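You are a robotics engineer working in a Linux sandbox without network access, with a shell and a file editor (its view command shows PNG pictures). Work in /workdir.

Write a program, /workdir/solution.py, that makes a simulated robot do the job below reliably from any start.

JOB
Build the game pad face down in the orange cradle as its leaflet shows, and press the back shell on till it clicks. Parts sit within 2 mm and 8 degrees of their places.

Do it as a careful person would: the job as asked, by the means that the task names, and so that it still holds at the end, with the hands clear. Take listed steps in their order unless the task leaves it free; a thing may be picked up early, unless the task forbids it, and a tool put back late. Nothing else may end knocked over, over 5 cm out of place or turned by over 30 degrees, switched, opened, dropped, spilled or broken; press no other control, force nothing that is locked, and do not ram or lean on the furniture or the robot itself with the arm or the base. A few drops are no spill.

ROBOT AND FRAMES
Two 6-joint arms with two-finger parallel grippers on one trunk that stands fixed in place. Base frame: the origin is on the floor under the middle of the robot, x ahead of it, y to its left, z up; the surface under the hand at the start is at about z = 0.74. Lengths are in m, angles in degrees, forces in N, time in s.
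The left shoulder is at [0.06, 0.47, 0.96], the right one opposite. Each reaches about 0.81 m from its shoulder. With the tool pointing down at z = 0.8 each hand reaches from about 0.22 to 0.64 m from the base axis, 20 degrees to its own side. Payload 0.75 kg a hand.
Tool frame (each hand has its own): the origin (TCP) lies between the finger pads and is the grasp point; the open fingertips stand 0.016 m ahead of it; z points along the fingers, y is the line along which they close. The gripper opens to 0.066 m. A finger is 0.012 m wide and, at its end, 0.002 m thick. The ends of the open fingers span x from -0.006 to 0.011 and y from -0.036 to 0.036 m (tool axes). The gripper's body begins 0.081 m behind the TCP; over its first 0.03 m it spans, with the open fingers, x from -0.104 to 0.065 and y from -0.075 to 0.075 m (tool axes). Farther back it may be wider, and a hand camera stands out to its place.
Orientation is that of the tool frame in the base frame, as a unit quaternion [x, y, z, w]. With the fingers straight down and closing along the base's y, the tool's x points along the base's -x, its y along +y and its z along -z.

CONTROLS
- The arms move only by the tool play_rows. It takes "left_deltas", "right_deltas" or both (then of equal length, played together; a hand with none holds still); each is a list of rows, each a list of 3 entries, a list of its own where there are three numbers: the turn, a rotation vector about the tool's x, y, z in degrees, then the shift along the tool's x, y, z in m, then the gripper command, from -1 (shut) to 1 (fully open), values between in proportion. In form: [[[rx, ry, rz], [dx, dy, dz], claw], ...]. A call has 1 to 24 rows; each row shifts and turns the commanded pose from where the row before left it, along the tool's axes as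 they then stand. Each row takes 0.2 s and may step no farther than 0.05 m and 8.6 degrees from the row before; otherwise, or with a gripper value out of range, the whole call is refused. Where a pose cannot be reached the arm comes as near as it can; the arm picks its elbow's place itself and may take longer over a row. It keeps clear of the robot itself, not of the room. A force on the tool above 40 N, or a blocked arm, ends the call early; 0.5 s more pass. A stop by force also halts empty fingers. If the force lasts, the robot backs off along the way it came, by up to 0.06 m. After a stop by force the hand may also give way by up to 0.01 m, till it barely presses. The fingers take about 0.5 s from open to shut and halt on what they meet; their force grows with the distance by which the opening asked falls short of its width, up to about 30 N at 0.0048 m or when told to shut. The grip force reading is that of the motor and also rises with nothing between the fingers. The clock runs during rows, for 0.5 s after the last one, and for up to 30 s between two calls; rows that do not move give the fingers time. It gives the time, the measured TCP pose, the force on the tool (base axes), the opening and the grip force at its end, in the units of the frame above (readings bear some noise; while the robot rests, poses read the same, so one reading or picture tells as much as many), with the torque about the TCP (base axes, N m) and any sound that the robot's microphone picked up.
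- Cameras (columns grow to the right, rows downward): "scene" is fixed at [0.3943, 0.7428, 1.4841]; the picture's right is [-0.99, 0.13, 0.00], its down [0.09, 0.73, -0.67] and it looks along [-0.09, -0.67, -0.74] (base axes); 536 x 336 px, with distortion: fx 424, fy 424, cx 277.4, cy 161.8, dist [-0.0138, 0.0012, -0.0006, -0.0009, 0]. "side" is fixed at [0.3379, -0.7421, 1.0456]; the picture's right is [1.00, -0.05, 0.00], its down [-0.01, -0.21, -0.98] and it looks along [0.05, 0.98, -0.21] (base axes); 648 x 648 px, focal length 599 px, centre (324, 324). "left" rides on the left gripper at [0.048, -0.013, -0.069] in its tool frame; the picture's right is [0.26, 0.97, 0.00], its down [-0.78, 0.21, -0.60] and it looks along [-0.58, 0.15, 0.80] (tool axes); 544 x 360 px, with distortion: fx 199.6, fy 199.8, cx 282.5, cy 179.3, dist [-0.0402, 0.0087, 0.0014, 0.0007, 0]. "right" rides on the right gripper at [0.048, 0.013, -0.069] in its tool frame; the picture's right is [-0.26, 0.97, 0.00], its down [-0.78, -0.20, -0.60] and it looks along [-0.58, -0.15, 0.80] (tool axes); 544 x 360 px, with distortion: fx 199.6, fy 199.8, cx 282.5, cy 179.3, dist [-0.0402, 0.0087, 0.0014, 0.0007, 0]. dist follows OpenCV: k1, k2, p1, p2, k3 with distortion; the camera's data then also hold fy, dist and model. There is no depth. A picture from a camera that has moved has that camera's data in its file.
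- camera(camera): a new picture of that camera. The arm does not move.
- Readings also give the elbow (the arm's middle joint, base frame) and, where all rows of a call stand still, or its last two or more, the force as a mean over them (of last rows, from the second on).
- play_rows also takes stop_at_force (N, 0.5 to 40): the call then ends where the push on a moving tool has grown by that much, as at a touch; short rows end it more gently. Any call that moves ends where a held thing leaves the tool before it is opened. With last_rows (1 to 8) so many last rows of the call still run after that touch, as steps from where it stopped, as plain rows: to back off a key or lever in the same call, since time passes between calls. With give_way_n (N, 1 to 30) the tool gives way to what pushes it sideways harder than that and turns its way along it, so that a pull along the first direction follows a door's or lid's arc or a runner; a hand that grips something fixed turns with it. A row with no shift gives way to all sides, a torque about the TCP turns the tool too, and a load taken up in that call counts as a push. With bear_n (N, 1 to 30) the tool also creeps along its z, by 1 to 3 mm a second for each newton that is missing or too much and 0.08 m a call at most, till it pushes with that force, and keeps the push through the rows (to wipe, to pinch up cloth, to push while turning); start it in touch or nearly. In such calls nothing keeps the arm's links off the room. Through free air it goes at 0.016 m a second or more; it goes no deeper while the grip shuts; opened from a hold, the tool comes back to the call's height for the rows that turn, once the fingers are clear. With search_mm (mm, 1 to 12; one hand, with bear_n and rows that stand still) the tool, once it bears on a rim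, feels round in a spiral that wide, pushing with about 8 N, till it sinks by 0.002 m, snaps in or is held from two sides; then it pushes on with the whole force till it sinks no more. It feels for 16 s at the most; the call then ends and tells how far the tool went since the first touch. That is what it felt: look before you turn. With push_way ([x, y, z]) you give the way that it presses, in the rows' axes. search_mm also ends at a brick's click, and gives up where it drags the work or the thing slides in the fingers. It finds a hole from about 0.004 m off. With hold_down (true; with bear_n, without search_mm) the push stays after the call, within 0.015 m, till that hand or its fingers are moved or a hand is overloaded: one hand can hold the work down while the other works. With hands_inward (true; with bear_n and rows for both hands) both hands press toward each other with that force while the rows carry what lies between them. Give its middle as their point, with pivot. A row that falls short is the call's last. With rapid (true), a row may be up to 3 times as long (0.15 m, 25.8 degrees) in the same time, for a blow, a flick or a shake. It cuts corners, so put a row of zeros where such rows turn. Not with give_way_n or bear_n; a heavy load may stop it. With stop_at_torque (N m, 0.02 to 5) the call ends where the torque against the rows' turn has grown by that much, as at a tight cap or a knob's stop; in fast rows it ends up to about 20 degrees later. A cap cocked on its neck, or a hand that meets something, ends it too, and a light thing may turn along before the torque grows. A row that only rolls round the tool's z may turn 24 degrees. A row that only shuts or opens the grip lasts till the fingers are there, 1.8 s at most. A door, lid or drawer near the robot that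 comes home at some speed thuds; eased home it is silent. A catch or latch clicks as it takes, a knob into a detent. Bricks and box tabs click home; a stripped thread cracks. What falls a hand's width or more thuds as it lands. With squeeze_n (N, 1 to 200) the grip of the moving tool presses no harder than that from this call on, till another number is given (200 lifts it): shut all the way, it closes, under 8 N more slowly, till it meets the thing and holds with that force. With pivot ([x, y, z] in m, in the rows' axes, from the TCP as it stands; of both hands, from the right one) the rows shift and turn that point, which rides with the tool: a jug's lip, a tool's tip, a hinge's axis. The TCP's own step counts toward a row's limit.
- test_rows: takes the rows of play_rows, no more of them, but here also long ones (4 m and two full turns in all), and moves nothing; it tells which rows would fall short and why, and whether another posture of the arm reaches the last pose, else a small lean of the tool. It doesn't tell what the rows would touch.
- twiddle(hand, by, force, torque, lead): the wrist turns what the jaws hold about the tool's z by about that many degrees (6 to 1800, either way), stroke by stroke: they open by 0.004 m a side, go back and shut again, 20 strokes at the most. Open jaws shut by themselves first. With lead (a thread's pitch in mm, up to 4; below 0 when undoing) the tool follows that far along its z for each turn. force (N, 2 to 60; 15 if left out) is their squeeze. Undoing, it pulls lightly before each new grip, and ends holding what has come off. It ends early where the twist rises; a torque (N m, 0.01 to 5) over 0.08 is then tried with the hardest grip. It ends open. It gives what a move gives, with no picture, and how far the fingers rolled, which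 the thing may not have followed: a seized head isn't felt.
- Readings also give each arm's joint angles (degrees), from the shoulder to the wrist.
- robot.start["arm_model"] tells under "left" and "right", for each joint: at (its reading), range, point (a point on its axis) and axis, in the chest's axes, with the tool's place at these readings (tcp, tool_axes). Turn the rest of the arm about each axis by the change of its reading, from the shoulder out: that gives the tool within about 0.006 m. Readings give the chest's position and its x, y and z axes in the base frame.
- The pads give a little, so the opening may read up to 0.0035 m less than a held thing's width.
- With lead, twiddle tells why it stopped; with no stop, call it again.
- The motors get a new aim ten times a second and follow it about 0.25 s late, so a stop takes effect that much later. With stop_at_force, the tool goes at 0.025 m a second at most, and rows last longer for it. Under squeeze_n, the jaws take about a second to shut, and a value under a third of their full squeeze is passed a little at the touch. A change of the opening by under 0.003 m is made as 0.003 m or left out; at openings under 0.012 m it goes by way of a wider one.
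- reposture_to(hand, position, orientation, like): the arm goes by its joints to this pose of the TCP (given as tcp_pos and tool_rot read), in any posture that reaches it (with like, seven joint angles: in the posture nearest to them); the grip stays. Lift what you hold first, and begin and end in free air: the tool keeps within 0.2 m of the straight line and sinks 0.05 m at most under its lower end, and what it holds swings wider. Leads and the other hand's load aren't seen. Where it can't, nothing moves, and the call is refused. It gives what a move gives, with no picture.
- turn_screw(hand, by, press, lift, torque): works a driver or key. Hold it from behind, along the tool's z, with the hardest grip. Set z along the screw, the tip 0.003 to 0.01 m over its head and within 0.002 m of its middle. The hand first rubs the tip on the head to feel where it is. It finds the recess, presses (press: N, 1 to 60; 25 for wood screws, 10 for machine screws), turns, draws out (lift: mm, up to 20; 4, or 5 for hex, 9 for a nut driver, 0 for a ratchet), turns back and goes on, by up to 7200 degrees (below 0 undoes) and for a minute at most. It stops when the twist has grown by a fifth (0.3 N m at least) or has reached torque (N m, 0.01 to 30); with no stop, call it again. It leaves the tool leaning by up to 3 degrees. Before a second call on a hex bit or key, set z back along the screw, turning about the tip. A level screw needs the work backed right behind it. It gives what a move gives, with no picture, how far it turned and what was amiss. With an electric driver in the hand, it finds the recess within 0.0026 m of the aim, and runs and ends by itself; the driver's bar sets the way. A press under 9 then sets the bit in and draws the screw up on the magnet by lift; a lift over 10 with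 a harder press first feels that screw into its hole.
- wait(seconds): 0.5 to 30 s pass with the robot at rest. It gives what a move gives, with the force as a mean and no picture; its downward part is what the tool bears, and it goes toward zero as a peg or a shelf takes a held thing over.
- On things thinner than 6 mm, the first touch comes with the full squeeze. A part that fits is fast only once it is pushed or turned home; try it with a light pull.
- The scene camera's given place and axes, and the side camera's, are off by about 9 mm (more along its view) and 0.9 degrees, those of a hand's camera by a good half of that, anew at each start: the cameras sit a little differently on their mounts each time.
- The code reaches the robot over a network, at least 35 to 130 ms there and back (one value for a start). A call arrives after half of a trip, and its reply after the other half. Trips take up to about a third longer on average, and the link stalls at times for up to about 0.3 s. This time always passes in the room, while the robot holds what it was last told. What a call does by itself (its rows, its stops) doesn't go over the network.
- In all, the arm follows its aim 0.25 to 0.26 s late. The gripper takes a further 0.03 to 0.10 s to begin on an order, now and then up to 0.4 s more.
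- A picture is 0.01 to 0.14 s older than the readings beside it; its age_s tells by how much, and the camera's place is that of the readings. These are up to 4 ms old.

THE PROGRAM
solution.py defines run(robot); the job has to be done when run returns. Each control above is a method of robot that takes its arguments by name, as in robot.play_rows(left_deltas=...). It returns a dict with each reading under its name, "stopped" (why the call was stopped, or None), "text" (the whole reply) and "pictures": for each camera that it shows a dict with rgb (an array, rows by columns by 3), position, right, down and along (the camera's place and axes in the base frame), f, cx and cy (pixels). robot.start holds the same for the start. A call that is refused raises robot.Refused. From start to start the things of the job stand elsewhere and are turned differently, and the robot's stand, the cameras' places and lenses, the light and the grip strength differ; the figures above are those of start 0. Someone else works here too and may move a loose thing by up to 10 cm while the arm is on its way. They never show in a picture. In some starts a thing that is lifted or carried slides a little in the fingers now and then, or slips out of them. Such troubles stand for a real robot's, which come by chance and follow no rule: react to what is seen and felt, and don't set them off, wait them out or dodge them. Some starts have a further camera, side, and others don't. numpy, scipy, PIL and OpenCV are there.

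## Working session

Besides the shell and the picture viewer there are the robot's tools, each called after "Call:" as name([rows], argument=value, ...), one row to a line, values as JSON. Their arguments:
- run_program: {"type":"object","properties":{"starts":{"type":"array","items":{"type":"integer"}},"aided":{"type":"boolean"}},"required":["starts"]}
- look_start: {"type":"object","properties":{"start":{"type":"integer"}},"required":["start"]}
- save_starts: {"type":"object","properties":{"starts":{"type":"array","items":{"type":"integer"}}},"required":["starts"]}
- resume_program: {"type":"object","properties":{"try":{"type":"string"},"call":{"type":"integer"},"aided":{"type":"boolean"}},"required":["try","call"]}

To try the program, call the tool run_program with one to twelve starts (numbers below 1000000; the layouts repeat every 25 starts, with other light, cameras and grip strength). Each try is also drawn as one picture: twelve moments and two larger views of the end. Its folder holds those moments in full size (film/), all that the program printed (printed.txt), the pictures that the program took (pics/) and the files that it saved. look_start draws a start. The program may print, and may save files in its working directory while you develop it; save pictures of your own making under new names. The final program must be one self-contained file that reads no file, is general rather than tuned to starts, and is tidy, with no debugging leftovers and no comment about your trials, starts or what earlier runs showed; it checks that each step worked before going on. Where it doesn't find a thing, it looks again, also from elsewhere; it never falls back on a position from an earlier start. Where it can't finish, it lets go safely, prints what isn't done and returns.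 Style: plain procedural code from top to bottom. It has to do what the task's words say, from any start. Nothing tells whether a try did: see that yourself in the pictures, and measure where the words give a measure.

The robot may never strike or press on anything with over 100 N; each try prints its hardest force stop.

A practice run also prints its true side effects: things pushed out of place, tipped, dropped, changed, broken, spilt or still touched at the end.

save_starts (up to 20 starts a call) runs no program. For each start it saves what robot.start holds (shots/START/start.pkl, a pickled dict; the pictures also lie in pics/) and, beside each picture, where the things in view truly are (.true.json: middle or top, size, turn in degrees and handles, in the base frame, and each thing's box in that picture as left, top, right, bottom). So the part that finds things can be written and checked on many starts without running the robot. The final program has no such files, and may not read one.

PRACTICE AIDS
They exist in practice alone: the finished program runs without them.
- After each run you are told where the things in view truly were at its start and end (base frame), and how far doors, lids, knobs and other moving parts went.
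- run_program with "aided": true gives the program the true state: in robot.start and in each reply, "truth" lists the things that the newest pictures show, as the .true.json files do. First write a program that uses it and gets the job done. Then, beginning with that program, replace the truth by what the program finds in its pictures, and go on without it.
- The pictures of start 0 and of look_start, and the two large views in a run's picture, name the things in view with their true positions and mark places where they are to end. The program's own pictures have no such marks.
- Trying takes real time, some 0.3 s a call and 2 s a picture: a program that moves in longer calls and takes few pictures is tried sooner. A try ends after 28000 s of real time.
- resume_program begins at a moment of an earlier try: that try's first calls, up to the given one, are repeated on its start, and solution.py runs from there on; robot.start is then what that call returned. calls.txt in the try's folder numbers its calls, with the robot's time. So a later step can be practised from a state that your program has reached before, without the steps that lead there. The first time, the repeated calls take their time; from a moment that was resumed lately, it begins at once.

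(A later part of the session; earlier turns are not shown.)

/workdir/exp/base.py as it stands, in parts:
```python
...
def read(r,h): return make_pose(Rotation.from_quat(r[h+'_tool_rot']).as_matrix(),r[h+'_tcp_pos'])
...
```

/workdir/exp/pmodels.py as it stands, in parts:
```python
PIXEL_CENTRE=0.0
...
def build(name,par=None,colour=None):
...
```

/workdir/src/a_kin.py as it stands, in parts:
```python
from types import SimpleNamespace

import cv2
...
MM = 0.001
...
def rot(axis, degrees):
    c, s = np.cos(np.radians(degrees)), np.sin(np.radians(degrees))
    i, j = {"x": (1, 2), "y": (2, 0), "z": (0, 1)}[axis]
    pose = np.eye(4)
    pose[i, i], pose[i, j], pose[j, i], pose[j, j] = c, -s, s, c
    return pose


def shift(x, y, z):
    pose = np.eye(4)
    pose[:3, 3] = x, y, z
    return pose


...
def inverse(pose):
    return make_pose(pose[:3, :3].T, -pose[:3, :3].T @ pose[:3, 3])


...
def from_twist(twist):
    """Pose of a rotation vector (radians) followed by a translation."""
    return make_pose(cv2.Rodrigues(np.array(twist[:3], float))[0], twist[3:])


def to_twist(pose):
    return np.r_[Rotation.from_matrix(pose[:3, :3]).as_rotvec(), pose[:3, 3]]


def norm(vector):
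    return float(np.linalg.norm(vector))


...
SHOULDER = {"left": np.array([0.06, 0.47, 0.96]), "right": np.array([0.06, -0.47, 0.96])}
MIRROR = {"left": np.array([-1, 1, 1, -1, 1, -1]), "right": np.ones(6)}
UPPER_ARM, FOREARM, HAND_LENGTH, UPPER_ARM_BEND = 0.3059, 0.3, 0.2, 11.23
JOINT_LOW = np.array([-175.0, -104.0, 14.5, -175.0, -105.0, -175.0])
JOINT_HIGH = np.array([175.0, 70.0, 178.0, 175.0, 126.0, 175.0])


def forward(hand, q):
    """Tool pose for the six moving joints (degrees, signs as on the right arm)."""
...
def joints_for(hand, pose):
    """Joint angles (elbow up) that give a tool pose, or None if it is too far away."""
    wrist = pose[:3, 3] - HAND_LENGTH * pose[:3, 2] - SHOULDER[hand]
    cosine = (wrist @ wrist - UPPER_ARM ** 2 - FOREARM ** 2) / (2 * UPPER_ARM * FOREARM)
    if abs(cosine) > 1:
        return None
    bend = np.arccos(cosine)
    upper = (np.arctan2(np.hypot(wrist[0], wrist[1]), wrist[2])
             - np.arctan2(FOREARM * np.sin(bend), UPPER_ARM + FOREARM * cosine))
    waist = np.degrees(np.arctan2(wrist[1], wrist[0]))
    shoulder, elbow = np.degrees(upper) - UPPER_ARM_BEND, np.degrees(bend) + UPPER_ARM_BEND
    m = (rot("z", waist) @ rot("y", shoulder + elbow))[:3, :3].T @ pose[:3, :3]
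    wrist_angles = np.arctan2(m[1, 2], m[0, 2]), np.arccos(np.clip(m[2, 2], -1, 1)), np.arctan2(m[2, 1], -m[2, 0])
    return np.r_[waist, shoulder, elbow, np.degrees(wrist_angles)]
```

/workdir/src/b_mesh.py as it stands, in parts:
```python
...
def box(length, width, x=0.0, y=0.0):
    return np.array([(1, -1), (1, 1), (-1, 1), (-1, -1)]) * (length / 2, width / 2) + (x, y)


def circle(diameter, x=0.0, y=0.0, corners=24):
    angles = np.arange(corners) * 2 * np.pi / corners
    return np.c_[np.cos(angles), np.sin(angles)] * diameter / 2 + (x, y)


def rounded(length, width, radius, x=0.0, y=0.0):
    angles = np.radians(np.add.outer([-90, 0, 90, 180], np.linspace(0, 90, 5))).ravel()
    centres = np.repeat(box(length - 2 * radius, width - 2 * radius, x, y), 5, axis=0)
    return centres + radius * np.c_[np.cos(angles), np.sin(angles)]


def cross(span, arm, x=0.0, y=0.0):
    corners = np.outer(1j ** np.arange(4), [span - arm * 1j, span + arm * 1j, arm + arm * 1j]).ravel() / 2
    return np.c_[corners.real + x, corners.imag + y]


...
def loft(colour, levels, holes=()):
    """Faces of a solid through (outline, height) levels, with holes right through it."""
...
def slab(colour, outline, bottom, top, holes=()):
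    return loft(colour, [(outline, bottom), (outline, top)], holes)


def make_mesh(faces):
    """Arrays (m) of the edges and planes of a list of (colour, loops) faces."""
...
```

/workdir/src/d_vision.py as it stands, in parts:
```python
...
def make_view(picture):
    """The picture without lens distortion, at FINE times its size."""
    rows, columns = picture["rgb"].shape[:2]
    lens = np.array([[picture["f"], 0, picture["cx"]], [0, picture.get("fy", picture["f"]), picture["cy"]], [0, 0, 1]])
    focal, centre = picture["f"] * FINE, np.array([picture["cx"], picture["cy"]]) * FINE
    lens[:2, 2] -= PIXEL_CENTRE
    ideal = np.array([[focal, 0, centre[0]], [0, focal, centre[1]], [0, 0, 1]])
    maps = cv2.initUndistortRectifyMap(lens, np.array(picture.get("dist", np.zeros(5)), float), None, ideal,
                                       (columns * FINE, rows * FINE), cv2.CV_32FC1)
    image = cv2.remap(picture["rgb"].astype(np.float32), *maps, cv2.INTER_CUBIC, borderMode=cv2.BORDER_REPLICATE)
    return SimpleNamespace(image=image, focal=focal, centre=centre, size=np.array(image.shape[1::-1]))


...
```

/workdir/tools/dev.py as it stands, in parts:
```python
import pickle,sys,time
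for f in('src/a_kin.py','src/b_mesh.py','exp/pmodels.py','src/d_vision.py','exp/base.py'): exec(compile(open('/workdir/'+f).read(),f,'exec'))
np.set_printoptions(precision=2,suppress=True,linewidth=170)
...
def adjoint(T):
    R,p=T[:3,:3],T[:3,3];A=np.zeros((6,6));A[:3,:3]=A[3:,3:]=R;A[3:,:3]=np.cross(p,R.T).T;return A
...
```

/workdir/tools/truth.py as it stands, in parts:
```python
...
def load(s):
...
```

Call:
run_program(starts=[8])

```text
start 8: the program ran to its end; ended at 43 s after 231 calls; force stops 1, the hardest at 40 N; side effects: none; picture: runs/010_start8/film.png
truly, at the start (base frame, m): front shell middle [0.357, 0.136, 0.752], turned -90.0 degrees; direction key middle [0.225, 0.027, 0.747], turned -83.0 degrees; pad button middle [0.411, -0.103, 0.747], turned -120.0 degrees; pad button middle [0.49, 0.279, 0.747], turned -167.0 degrees; pad button middle [0.433, -0.179, 0.747], turned 5.0 degrees; pad button middle [0.545, -0.111, 0.747], turned -160.0 degrees; menu key middle [0.469, -0.096, 0.747], turned 31.0 degrees; menu key middle [0.505, 0.165, 0.747], turned -179.0 degrees; direction contact pad middle [0.311, 0.294, 0.742], turned -118.0 degrees; button contact pad middle [0.263, 0.14, 0.749], turned -94.0 degrees; menu contact pad middle [0.278, 0.07, 0.749], turned -96.0 degrees; pad circuit board middle [0.281, -0.08, 0.753], turned -91.0 degrees; back shell middle [0.353, -0.065, 0.748], turned -90.0 degrees; pink cloth middle [0.466, 0.483, 0.759], its own corners [[0.438, 0.444, 0.741], [0.393, 0.515, 0.76], [0.396, 0.457, 0.757], [0.597, 0.419, 0.757]], 23% lying open; clock oscillator middle [0.415, -0.275, 0.751], turned -90.0 degrees; program chip middle [0.47, -0.275, 0.749], turned -90.0 degrees
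truly, at the end (base frame, m): front shell middle [0.357, 0.136, 0.752], turned -90.0 degrees; direction key middle [0.225, 0.027, 0.747], turned -83.0 degrees; pad button middle [0.411, -0.103, 0.747], turned -120.0 degrees; pad button middle [0.49, 0.279, 0.747], turned -167.0 degrees; pad button middle [0.433, -0.179, 0.747], turned 5.0 degrees; pad button middle [0.545, -0.111, 0.747], turned -160.0 degrees; menu key middle [0.469, -0.096, 0.747], turned 31.0 degrees; menu key middle [0.505, 0.165, 0.747], turned -179.0 degrees; direction contact pad middle [0.311, 0.294, 0.742], turned -118.0 degrees; button contact pad middle [0.263, 0.14, 0.749], turned -94.0 degrees; menu contact pad middle [0.278, 0.07, 0.749], turned -96.0 degrees; pad circuit board middle [0.281, -0.08, 0.753], turned -91.0 degrees; back shell middle [0.353, -0.065, 0.748], turned -90.0 degrees; sound chip middle [0.525, -0.3, 0.749], turned -90.0 degrees; video chip middle [0.58, -0.3, 0.749], turned -90.0 degrees; program chip middle [0.47, -0.275, 0.749], turned -90.0 degrees
, 0.198, 0.189, 0.084, 0.084]
0 -20 [0.268, 0.22, 0.189, 0.084, 0.084]
0 20 [0.189, 0.194, 0.194, 0.084, 0.084]
45 0 [0.242, 0.229, 0.211, 0.084, 0.084]
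90 0 [0.255, 0.233, 0.216, 0.084, 0.084]
135 0 [0.246, 0.233, 0.207, 0.084, 0.084]
180 0 [0.211, 0.198, 0.185, 0.084, 0.084]
z0.774 [0.5541, -0.184, 0.7641] [-3.7, -2.0, 2.0] [30.0, 49.3, 0.0, 71.1, 0.1, 46.3, 0.1] None
z0.770 [0.5545, -0.1836, 0.7607] [-3.1, -2.3, 1.5] [30.0, 49.7, 0.0, 71.1, 0.1, 45.8, 0.1] None
z0.766 [0.5545, -0.1836, 0.7586] [-4.0, -2.6, 4.9] [30.0, 50.0, 0.0, 71.1, 0.1, 45.6, 0.1] None
z0.762 [0.5546, -0.1836, 0.7585] [-7.7, -4.7, 8.2] [30.0, 50.0, 0.0, 71.1, 0.1, 45.6, 0.1] None
z0.758 [0.5547, -0.1836, 0.7584] [-10.3, -7.8, 13.9] [30.0, 50.0, 0.0, 71.1, 0.1, 45.5, 0.1] None
z0.754 [0.5548, -0.1836, 0.7583] [-14.9, -9.1, 20.5] [30.0, 50.0, 0.0, 71.0, 0.1, 45.5, 0.1] None
z0.750 [0.5549, -0.1835, 0.7581] [-19.3, -11.3, 25.5] [30.0, 50.0, 0.0, 71.0, 0.1, 45.5, 0.1] None
z0.746 [0.5547, -0.1838, 0.7578] [-22.8, -14.0, 29.9] [30.0, 50.1, 0.0, 71.0, 0.1, 45.5, 0.1] None
STOPPED stopped in row 1 (right hand): the force on the tool passed its limit at 40 N (the readings are from after the stop); the commanded pose is now the measured one
z0.759 [0.5565, -0.1858, 0.7588] [0.4, 0.3, 1.7] [29.8, 50.0, 0.0, 70.9, 0.0, 45.6, 0.1] stopped in row 1 (right hand): the force on the tool passed its limit at 40 N (the readings are from after the stop); the commanded pose is now the measured one
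z0.738 [0.56, -0.1835, 0.7581] [-21.9, -13.9, 27.4] [29.8, 50.3, 0.0, 70.7, -0.1, 44.5, 0.1] None
stop [0.5599, -0.1798, 0.7588] [-0.5, -0.7, 2.5] [30.2, 50.4, 0.0, 70.5, -0.1, 44.3, 0.1] stopped in row 11 (right hand): the force on the tool changed by as much as was asked; the commanded pose now lies on the row's line, as far along as the tool got
time_s: 38.9
left_tcp_pos: [0.3015, 0.3786, 1.0008]
left_tool_rot: [-0.002, 1.0, -0.002, 0.003]
left_contact_force: [0.0, 0.7, -0.2]
left_moment: [0.0, 0.04, 0.0]
left_gripper_width: 0.066
left_gripper_force: 0.1
left_joint angles: [20.6, -18.0, 0.0, 120.1, 0.1, 77.6, 20.8]
left_elbow: [0.0262, 0.48
wait [0.5599, -0.1798, 0.7588] [-0.4, 0.8, 1.8] [30.2, 50.4, 0.0, 70.5, -0.1, 44.3, 0.1] None
up40 [0.556, -0.1824, 0.7865] [0.2, 0.4, -2.2] [30.2, 47.3, 0.0, 70.4, -0.1, 48.7, 0.1] None
rep [0.553, -0.1841, 0.7798] [-1.3, 0.1, 0.7] [30.2, 47.9, 0.0, 70.4, -0.1, 49.2, 0.1] None
up40 [0.5478, -0.187, 0.7989] [-0.4, -0.3, -2.8] [30.2, 46.1, 0.0, 69.5, -0.1, 54.0, 0.1] None
```

```bash
cd /workdir
cp src/a_kin.py exp/old_kin.py; cp src/d_vision.py exp/old_vision.py
sed -i "s#'src/a_kin.py'#'exp/old_kin.py'#; s#'src/d_vision.py'#'exp/old_vision.py'#" tools/dev.py
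python - <<'EOF'
s=open('src/a_kin.py').read()
s=s.replace('''from types import SimpleNamespace
''','''from itertools import permutations, product
from types import SimpleNamespace
''')
s=s.replace('''def norm(vector):''','''def adjoint(pose):
    """Matrix that takes a small twist from the pose's own frame to the frame it is given in."""
    matrix = np.kron(np.eye(2), pose[:3, :3])
    matrix[3:, :3] = np.cross(pose[:3, 3], pose[:3, :3].T).T
    return matrix


def twist_scale(degrees, millimetres):
    return np.r_[np.radians(np.ones(3) * degrees), np.ones(3) * millimetres * MM]


def variance(degrees, millimetres):
    return np.diag(twist_scale(degrees, millimetres) ** 2)


def norm(vector):''')
s=s.replace('''"""Joint angles (elbow up) that give a tool pose, or None if it is too far away."""''','''"""Joint angles (elbow up) that give a tool pose, or that stretch toward it if it is too far away."""''')
s=s.replace('''    cosine = (wrist @ wrist - UPPER_ARM ** 2 - FOREARM ** 2) / (2 * UPPER_ARM * FOREARM)
    if abs(cosine) > 1:
        return None
''','''    cosine = np.clip((wrist @ wrist - UPPER_ARM ** 2 - FOREARM ** 2) / (2 * UPPER_ARM * FOREARM), -1, 0.99)
''')
s=s.replace('''JOINT_LOW = np.array([-175.0, -104.0, 14.5, -175.0, -105.0, -175.0])
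JOINT_HIGH = np.array([175.0, 70.0, 178.0, 175.0, 126.0, 175.0])
''','''JOINT_LOW = np.array([-110.0, -60.0, 25.0, -95.0, 16.0, -168.0])
JOINT_HIGH = np.array([110.0, 67.0, 160.0, 95.0, 118.0, 168.0])
DOWN = rot("y", 180)
''')
s=s.replace('''MIRROR = {"left": np.array([-1, 1, 1, -1, 1, -1]), "right": np.ones(6)}
''','')
s=s.rstrip()+'''


def slopes_of(function, values):
    """How the pose that a function gives twists, in its own frame, with each of the values."""
    back = inverse(function(values))
    return np.array([to_twist(back @ function(values + step)) for step in 1e-4 * np.eye(len(values))]).T / 1e-4


def gravity_loads(q):
    """The weight's torque on each joint, in arbitrary units."""
    def height(angles):
        tool = forward("right", angles)
        return (UPPER_ARM * np.cos(np.radians(angles[1] + UPPER_ARM_BEND))
                + 1.6 * (tool[2, 3] - HAND_LENGTH * tool[2, 2]) + 0.1 * tool[2, 2])

    return (height(q) - np.array([height(q + step) for step in 0.01 * np.eye(6)])) / np.radians(0.01)

'''
open('src/a_kin.py','w').write(s)
s=open('src/d_vision.py').read()
s=s.replace("    lens[:2, 2] -= PIXEL_CENTRE\n","")
open('src/d_vision.py','w').write(s)
EOF
python - <<'EOF'
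import pickle
s=pickle.load(open('/workdir/shots/0/start.pkl','rb'))
for j in s['arm_model']['right']['joints'] if 'joints' in s['arm_model']['right'] else s['arm_model']['right']: print(j)
EOF
cat > src/c_models.py <<'EOF'

# ---------------------------------------------------------------- the game pad, its cradle and the fingers

PAINT = {"mat": (96, 135, 116), "vague": (30, 30, 30), "finger": (30, 32, 30), "navy": (72, 80, 108),
         "cradle": (205, 125, 62), "steel": (170, 170, 170), "black": (58, 57, 60), "charcoal": (78, 78, 84),
         "yellow": (220, 185, 70), "orange": (225, 125, 55), "teal": (50, 155, 150), "purple": (130, 70, 175),
         "white": (215, 213, 205), "grey": (145, 145, 150), "lime": (120, 190, 118), "pink": (222, 140, 160),
         "green": (55, 140, 85)}
BUTTON_COLOURS = ("orange", "teal", "white", "purple")
BUTTON_HOLES = ((-55, 10), (-35, 10), (-55, -10), (-35, -10))
FINGERTIP = np.array([4.9, 0, 16.46]) * MM


def pin(x, y, boss, boss_top, width, waist, top):
    levels = [(circle(size, x, y, 12), z) for size, z in ((width, boss_top), (width, waist), (0.54 * width, top))]
    return slab("navy", circle(boss, x, y, 16), 3, boss_top) + loft("navy", levels)


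def front_shell_faces(ring_colours):
    inside = rounded(159.1, 49.1, 8.4)
    round_holes = [circle(12, x, y) for x, y in BUTTON_HOLES]
    menu_holes = [box(12.45, 6.05, x, -11) for x in (-9.5, 9.5)]
    cross_holes = [cross(26.7, 9.7, 45)]
    faces = (slab("navy", rounded(168, 58.1, 12.9), 0, 14, [inside])
             + slab("navy", rounded(162.2, 52.3, 10), 14, 16.6, [inside])
             + slab("navy", inside, 0, 3, round_holes + menu_holes + cross_holes)
             + slab("navy", rounded(38, 38, 1.5, -45), 3, 8.9, round_holes)
             + slab("navy", rounded(38, 12, 1.5, 0, -11), 3, 8.9, menu_holes)
             + slab("navy", rounded(32, 32, 1.5, 45), 3, 8.9, cross_holes))
    for colour, (x, y), hole in zip(ring_colours, BUTTON_HOLES, round_holes):
        faces += slab(colour, circle(17.7, x, y), 8.9, 9.1, [hole])
    for x, y in ((45, 19), (45, -19), (-45, 19), (-45, -19), (12, 3), (-12, 3)):
        faces += pin(x, y, 5.6, 11.5, 3.15, 12.3, 16.1)
    return faces + pin(72, 6, 8, 16.1, 4, 21, 23) + pin(-72, 6, 8, 16.1, 4, 21, 23)


def guide(length, width, x, y, outward):
    """A block of the cradle with its inner top edge cut away."""
    foot, (dx, dy) = box(length, width, x, y), 2.5 * np.array(outward)
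    top = box(length - abs(dx), width - abs(dy), x + dx / 2, y + dy / 2)
    return loft("cradle", [(foot, 5), (foot, 14.3), (top, 17.4)])


def cradle_faces():
    faces = slab("cradle", rounded(200, 84, 6), 0, 5)
    for end in (-1, 1):
        faces += slab("cradle", box(18, 58, 75 * end), 5, 11) + slab("cradle", box(6, 6.6, 0, 25.6 * end), 5, 11)
        faces += guide(7, 28, 88 * end, 0, (end, 0))
        for side in (-1, 1):
            faces += slab("steel", circle(5.6, 93.1 * end, 34 * side, 16), 5, 6.2)
            faces += guide(16, 7, 64.1 * end, 33 * side, (0, side))
    return faces


def key_faces(colour, stem, flange, stem_length, height):
    return slab(colour, stem, 0, stem_length) + slab(colour, flange, stem_length, height)


def pad_faces(colour, length, width, holes, domes):
    faces = slab(colour, rounded(length, width, 3), 0, 2, [circle(3.7, x, y, 12) for x, y in holes])
    for x, y in domes:
        faces += loft(colour, [(circle(11.4, x, y, 16), 2), (circle(5.8, x, y, 16), 3.95)])
        faces += slab("black", circle(4.8, x, y, 12), 3.95, 4.1)
    return faces


def board_faces():
    return (slab("green", rounded(153, 43, 5), 0, 1.8, [circle(4.65, x, 6, 16) for x in (-72, 72)])
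            + slab("white", box(27.8, 13.8, 0, 11), 1.8, 10.8) + slab("steel", circle(20, 38, -6), 1.8, 6.7)
            + slab("black", box(20, 5.6, -36, -8), 1.8, 5))


def back_shell_faces():
    outline = rounded(168, 58, 12.8)
    return loft("charcoal", [(outline, 0), (outline, 16), (rounded(167.6, 57.6, 12.8), 16.8)])


def finger_levels(opening, side):
    """Cross sections of one finger in the tool's frame, from its root to its tip."""
    sections = ((-68, -26, 24, 7, 27), (-51, -23, 30, 6, 25), (-40, -19.5, 28, 5.3, 21), (-30, -15.5, 20, 4.4, 18),
                (-20, -13.04, 17.12, 3.49, 14.1), (16.46, 0, 9.87, -0.06, 1.69))
    return [(box(front - rear, thick, (front + rear) / 2, side * (opening / MM / 2 + gap + thick / 2)), z)
            for z, rear, front, gap, thick in sections]


def finger_mesh(opening):
    faces = []
    for side in (1, -1):
        levels = finger_levels(opening, side)
        faces += loft("finger", levels[-2:]) + loft("vague", levels[:-1])
    return make_mesh(faces)


# Lengths in mm. bite: how far the fingertips pass the point gripped; floor: the lowest they may come, over the
# part's foot; gate: the height over its seat at which a part meets its guides; play: how well it is lined up there;
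# let_go: the height over its seat at which it is released; squeeze: the grip in N.
KINDS = {
    "cradle": dict(bite=0, floor=0, gate=0, play=0, let_go=0, squeeze=0),
    "shell": dict(bite=4, floor=3, gate=6.4, play=1.0, let_go=0, squeeze=25),
    "key": dict(bite=3.5, floor=5, gate=12.4, play=0.28, let_go=7, squeeze=15),
    "pad": dict(bite=2, floor=-0.3, gate=4.6, play=0.5, let_go=1, squeeze=10),
    "board": dict(bite=3, floor=3.5, gate=6.9, play=0.6, let_go=0.5, squeeze=20),
    "lid": dict(bite=4, floor=4, gate=2.6, play=0.3, let_go=0, squeeze=25),
}


def make_part(name, kind, faces, turns, seat, grips):
    """turns: how many turns about z look alike; grips: (x, y, z, turn of the hand, width)."""
    mesh = make_mesh(faces)
    return SimpleNamespace(name=name, kind=kind, mesh=mesh, paint=faces[0][0], size=np.ptp(mesh.start, axis=0),
                           turns=turns, seat=shift(*np.array(seat) * MM), grips=grips, pose=None, parent=None,
                           sure=False, upset=False, done=False, missed=[], **KINDS[kind])


def make_parts():
    """The cradle, then the parts in the order of the leaflet."""
    across = [(x, 0, 9, turn, 58) for turn in (0, 180) for x in (0, -20, 20, -38, 38)]
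    pins, sides = ((0, 19), (0, -19)), [(0, y, 1, 0, 38) for y in (0, -6, 6, -9, 9)]
    menu_key = key_faces("yellow", box(11.4, 5.2), box(15, 9.4), 11.4, 13.8)
    return [
        make_part("cradle", "cradle", cradle_faces(), 2, (0, 0, 0), []),
        make_part("front shell", "shell", front_shell_faces(["steel"] * 4), 1, (0, 0, 11), across),
        *[make_part(name, "key", menu_key, 2, (x, -11, -2.5), [(0, 0, 12.6, 0, 9.4), (0, 0, 12.6, 90, 15)])
          for name, x in (("first menu key", -9.5), ("second menu key", 9.5))],
        make_part("direction key", "key", key_faces("black", cross(25.3, 8.3), circle(30, corners=32), 12.4, 14.6),
                  4, (45, 0, -3.5), [(0, 0, 13.5, turn, 30) for turn in range(0, 90, 15)]),
        *[make_part(colour + " button", "key", key_faces(colour, circle(11), circle(15), 12.4, 14.4),
                    24, (0, 0, -3.3), [(0, 0, 13.4, 0, 15)]) for colour in BUTTON_COLOURS],
        make_part("direction contact pad", "pad", pad_faces("grey", 38, 46, pins, circle(2, corners=4) * (10, 9.5)),
                  2, (45, 0, 11.5), sides),
        make_part("button contact pad", "pad", pad_faces("lime", 38, 46, pins, box(20, 20)), 2, (-45, 0, 11.5), sides),
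        make_part("menu contact pad", "pad", pad_faces("pink", 36, 26, ((12, 8), (-12, 8)), ((9.5, -6), (-9.5, -6))),
                  1, (0, -5, 11.5), [(0, 0, 1, turn, 36 if turn % 180 else 26) for turn in range(0, 360, 90)]),
        make_part("circuit board", "board", board_faces(), 1, (0, 0, 16.1),
                  [(0, 11, 7, turn, 27.8 if turn % 180 else 13.8) for turn in range(0, 360, 90)]),
        make_part("back shell", "lid", back_shell_faces(), 2, (0, 0, 14), across[:5]),
    ]

EOF
cat > src/e_belief.py <<'EOF'

# ---------------------------------------------------------------- where things are: one Kalman filter for all

# An arm's errors: joint offsets and the give of shoulder and elbow (degrees), the place of its base, a fixed twist
# of the tool, and a twist that drifts as the posture changes.
DRIFT = twist_scale(0.25, 0.7)
ARM_DOUBT = np.r_[0.8, 1.0, 1.2, 2.0, 2.0, 2.0, 0.5, 1.0, 3 * MM, 3 * MM, 4 * MM, twist_scale(0.3, 1.0), DRIFT]
TOOL_OFFSET = np.array([0, 0, 0, -1.1, 0, -2.5]) * MM


def tool_pose(arm, q, errors=None):
    """Where the tool truly is when the motors read q."""
    errors = arm.errors if errors is None else errors
    upper, fore = np.sin(np.radians([q[1] + UPPER_ARM_BEND, q[1] + q[2]]))
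    give = np.r_[0, errors[6] * (0.8 * upper + 0.5 * fore), errors[7] * 0.5 * fore, 0, 0, 0]
    return (shift(*errors[8:11]) @ forward(arm.hand, q + errors[:6] + give)
            @ from_twist(TOOL_OFFSET + errors[11:17] + errors[17:]))


def motor_angles(arm, pose):
    """What the motors read when the tool truly is at this pose."""
    q = joints_for(arm.hand, pose)
    for _ in range(4):
        q = joints_for(arm.hand, forward(arm.hand, q) @ inverse(tool_pose(arm, q)) @ pose)
    return q


def arm_moved(job, arm, q):
    keep, slot = np.exp(-norm((q - arm.q) * (1.5, 1.5, 1, 0.7, 0.7, 0.4)) / 60), arm.slot[17:]
    arm.q = q
    arm.errors[17:] *= keep
    job.doubt[slot] *= keep
    job.doubt[:, slot] *= keep
    job.doubt[slot, slot] += (1 - keep ** 2) * DRIFT ** 2


def where(thing):
    """Pose in the base frame of a hand or a part."""
    if thing.kind == "arm":
        return tool_pose(thing, thing.q)
    return thing.pose if thing.parent is None else where(thing.parent) @ thing.pose


def sensitivity(job, thing):
    """How the pose of a hand or a part twists with each state of the filter."""
    matrix = np.zeros((6, len(job.doubt)))
    if thing.kind == "arm":
        matrix[:, thing.slot] = slopes_of(lambda errors: tool_pose(thing, thing.q, errors), thing.errors)
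        return matrix
    matrix[:, thing.slot] = np.eye(6)
    return matrix if thing.parent is None else matrix + adjoint(inverse(thing.pose)) @ sensitivity(job, thing.parent)


def relative(job, frame, part):
    """Pose of a part as seen from a hand, another part or (None) the base, and its sensitivity."""
    if frame is None:
        return where(part), sensitivity(job, part)
    pose = inverse(where(frame)) @ where(part)
    return pose, sensitivity(job, part) - adjoint(inverse(pose)) @ sensitivity(job, frame)


def loosen(job, part, doubt):
    job.doubt[np.ix_(part.slot, part.slot)] += doubt


def attach(job, part, parent):
    """From now on the part rides with this hand or part, or (None) stays on the table."""
    change = np.eye(len(job.doubt))
    part.pose, change[part.slot] = relative(job, parent, part)
    part.parent, job.doubt = parent, change @ job.doubt @ change.T


def suppose(job, part, pose, doubt, parent=None):
    """Drop what was known about a part and start from this pose."""
    part.pose, part.parent = pose, parent
    job.doubt[part.slot] = 0
    job.doubt[:, part.slot] = 0
    loosen(job, part, doubt)


def forget(job, part):
    suppose(job, part, None, 0)
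    part.sure = part.done = False


def correct(job, matrix, information, pull, noise):
    """Take in a measurement of matrix @ state, given by its information and its weighted surprise."""
    shared = job.doubt @ matrix.T
    gain = shared @ np.linalg.inv(information @ (matrix @ shared + noise) + np.eye(len(matrix)))
    job.doubt -= gain @ information @ shared.T
    job.doubt = (job.doubt + job.doubt.T) / 2
    step = gain @ pull
    for arm in job.arms:
        arm.errors = arm.errors + step[arm.slot]
    for part in job.parts:
        if part.pose is not None:
            part.pose = part.pose @ from_twist(step[part.slot])

EOF
```

```text
at
range
point
axis
slides
tcp
tool_axes
```

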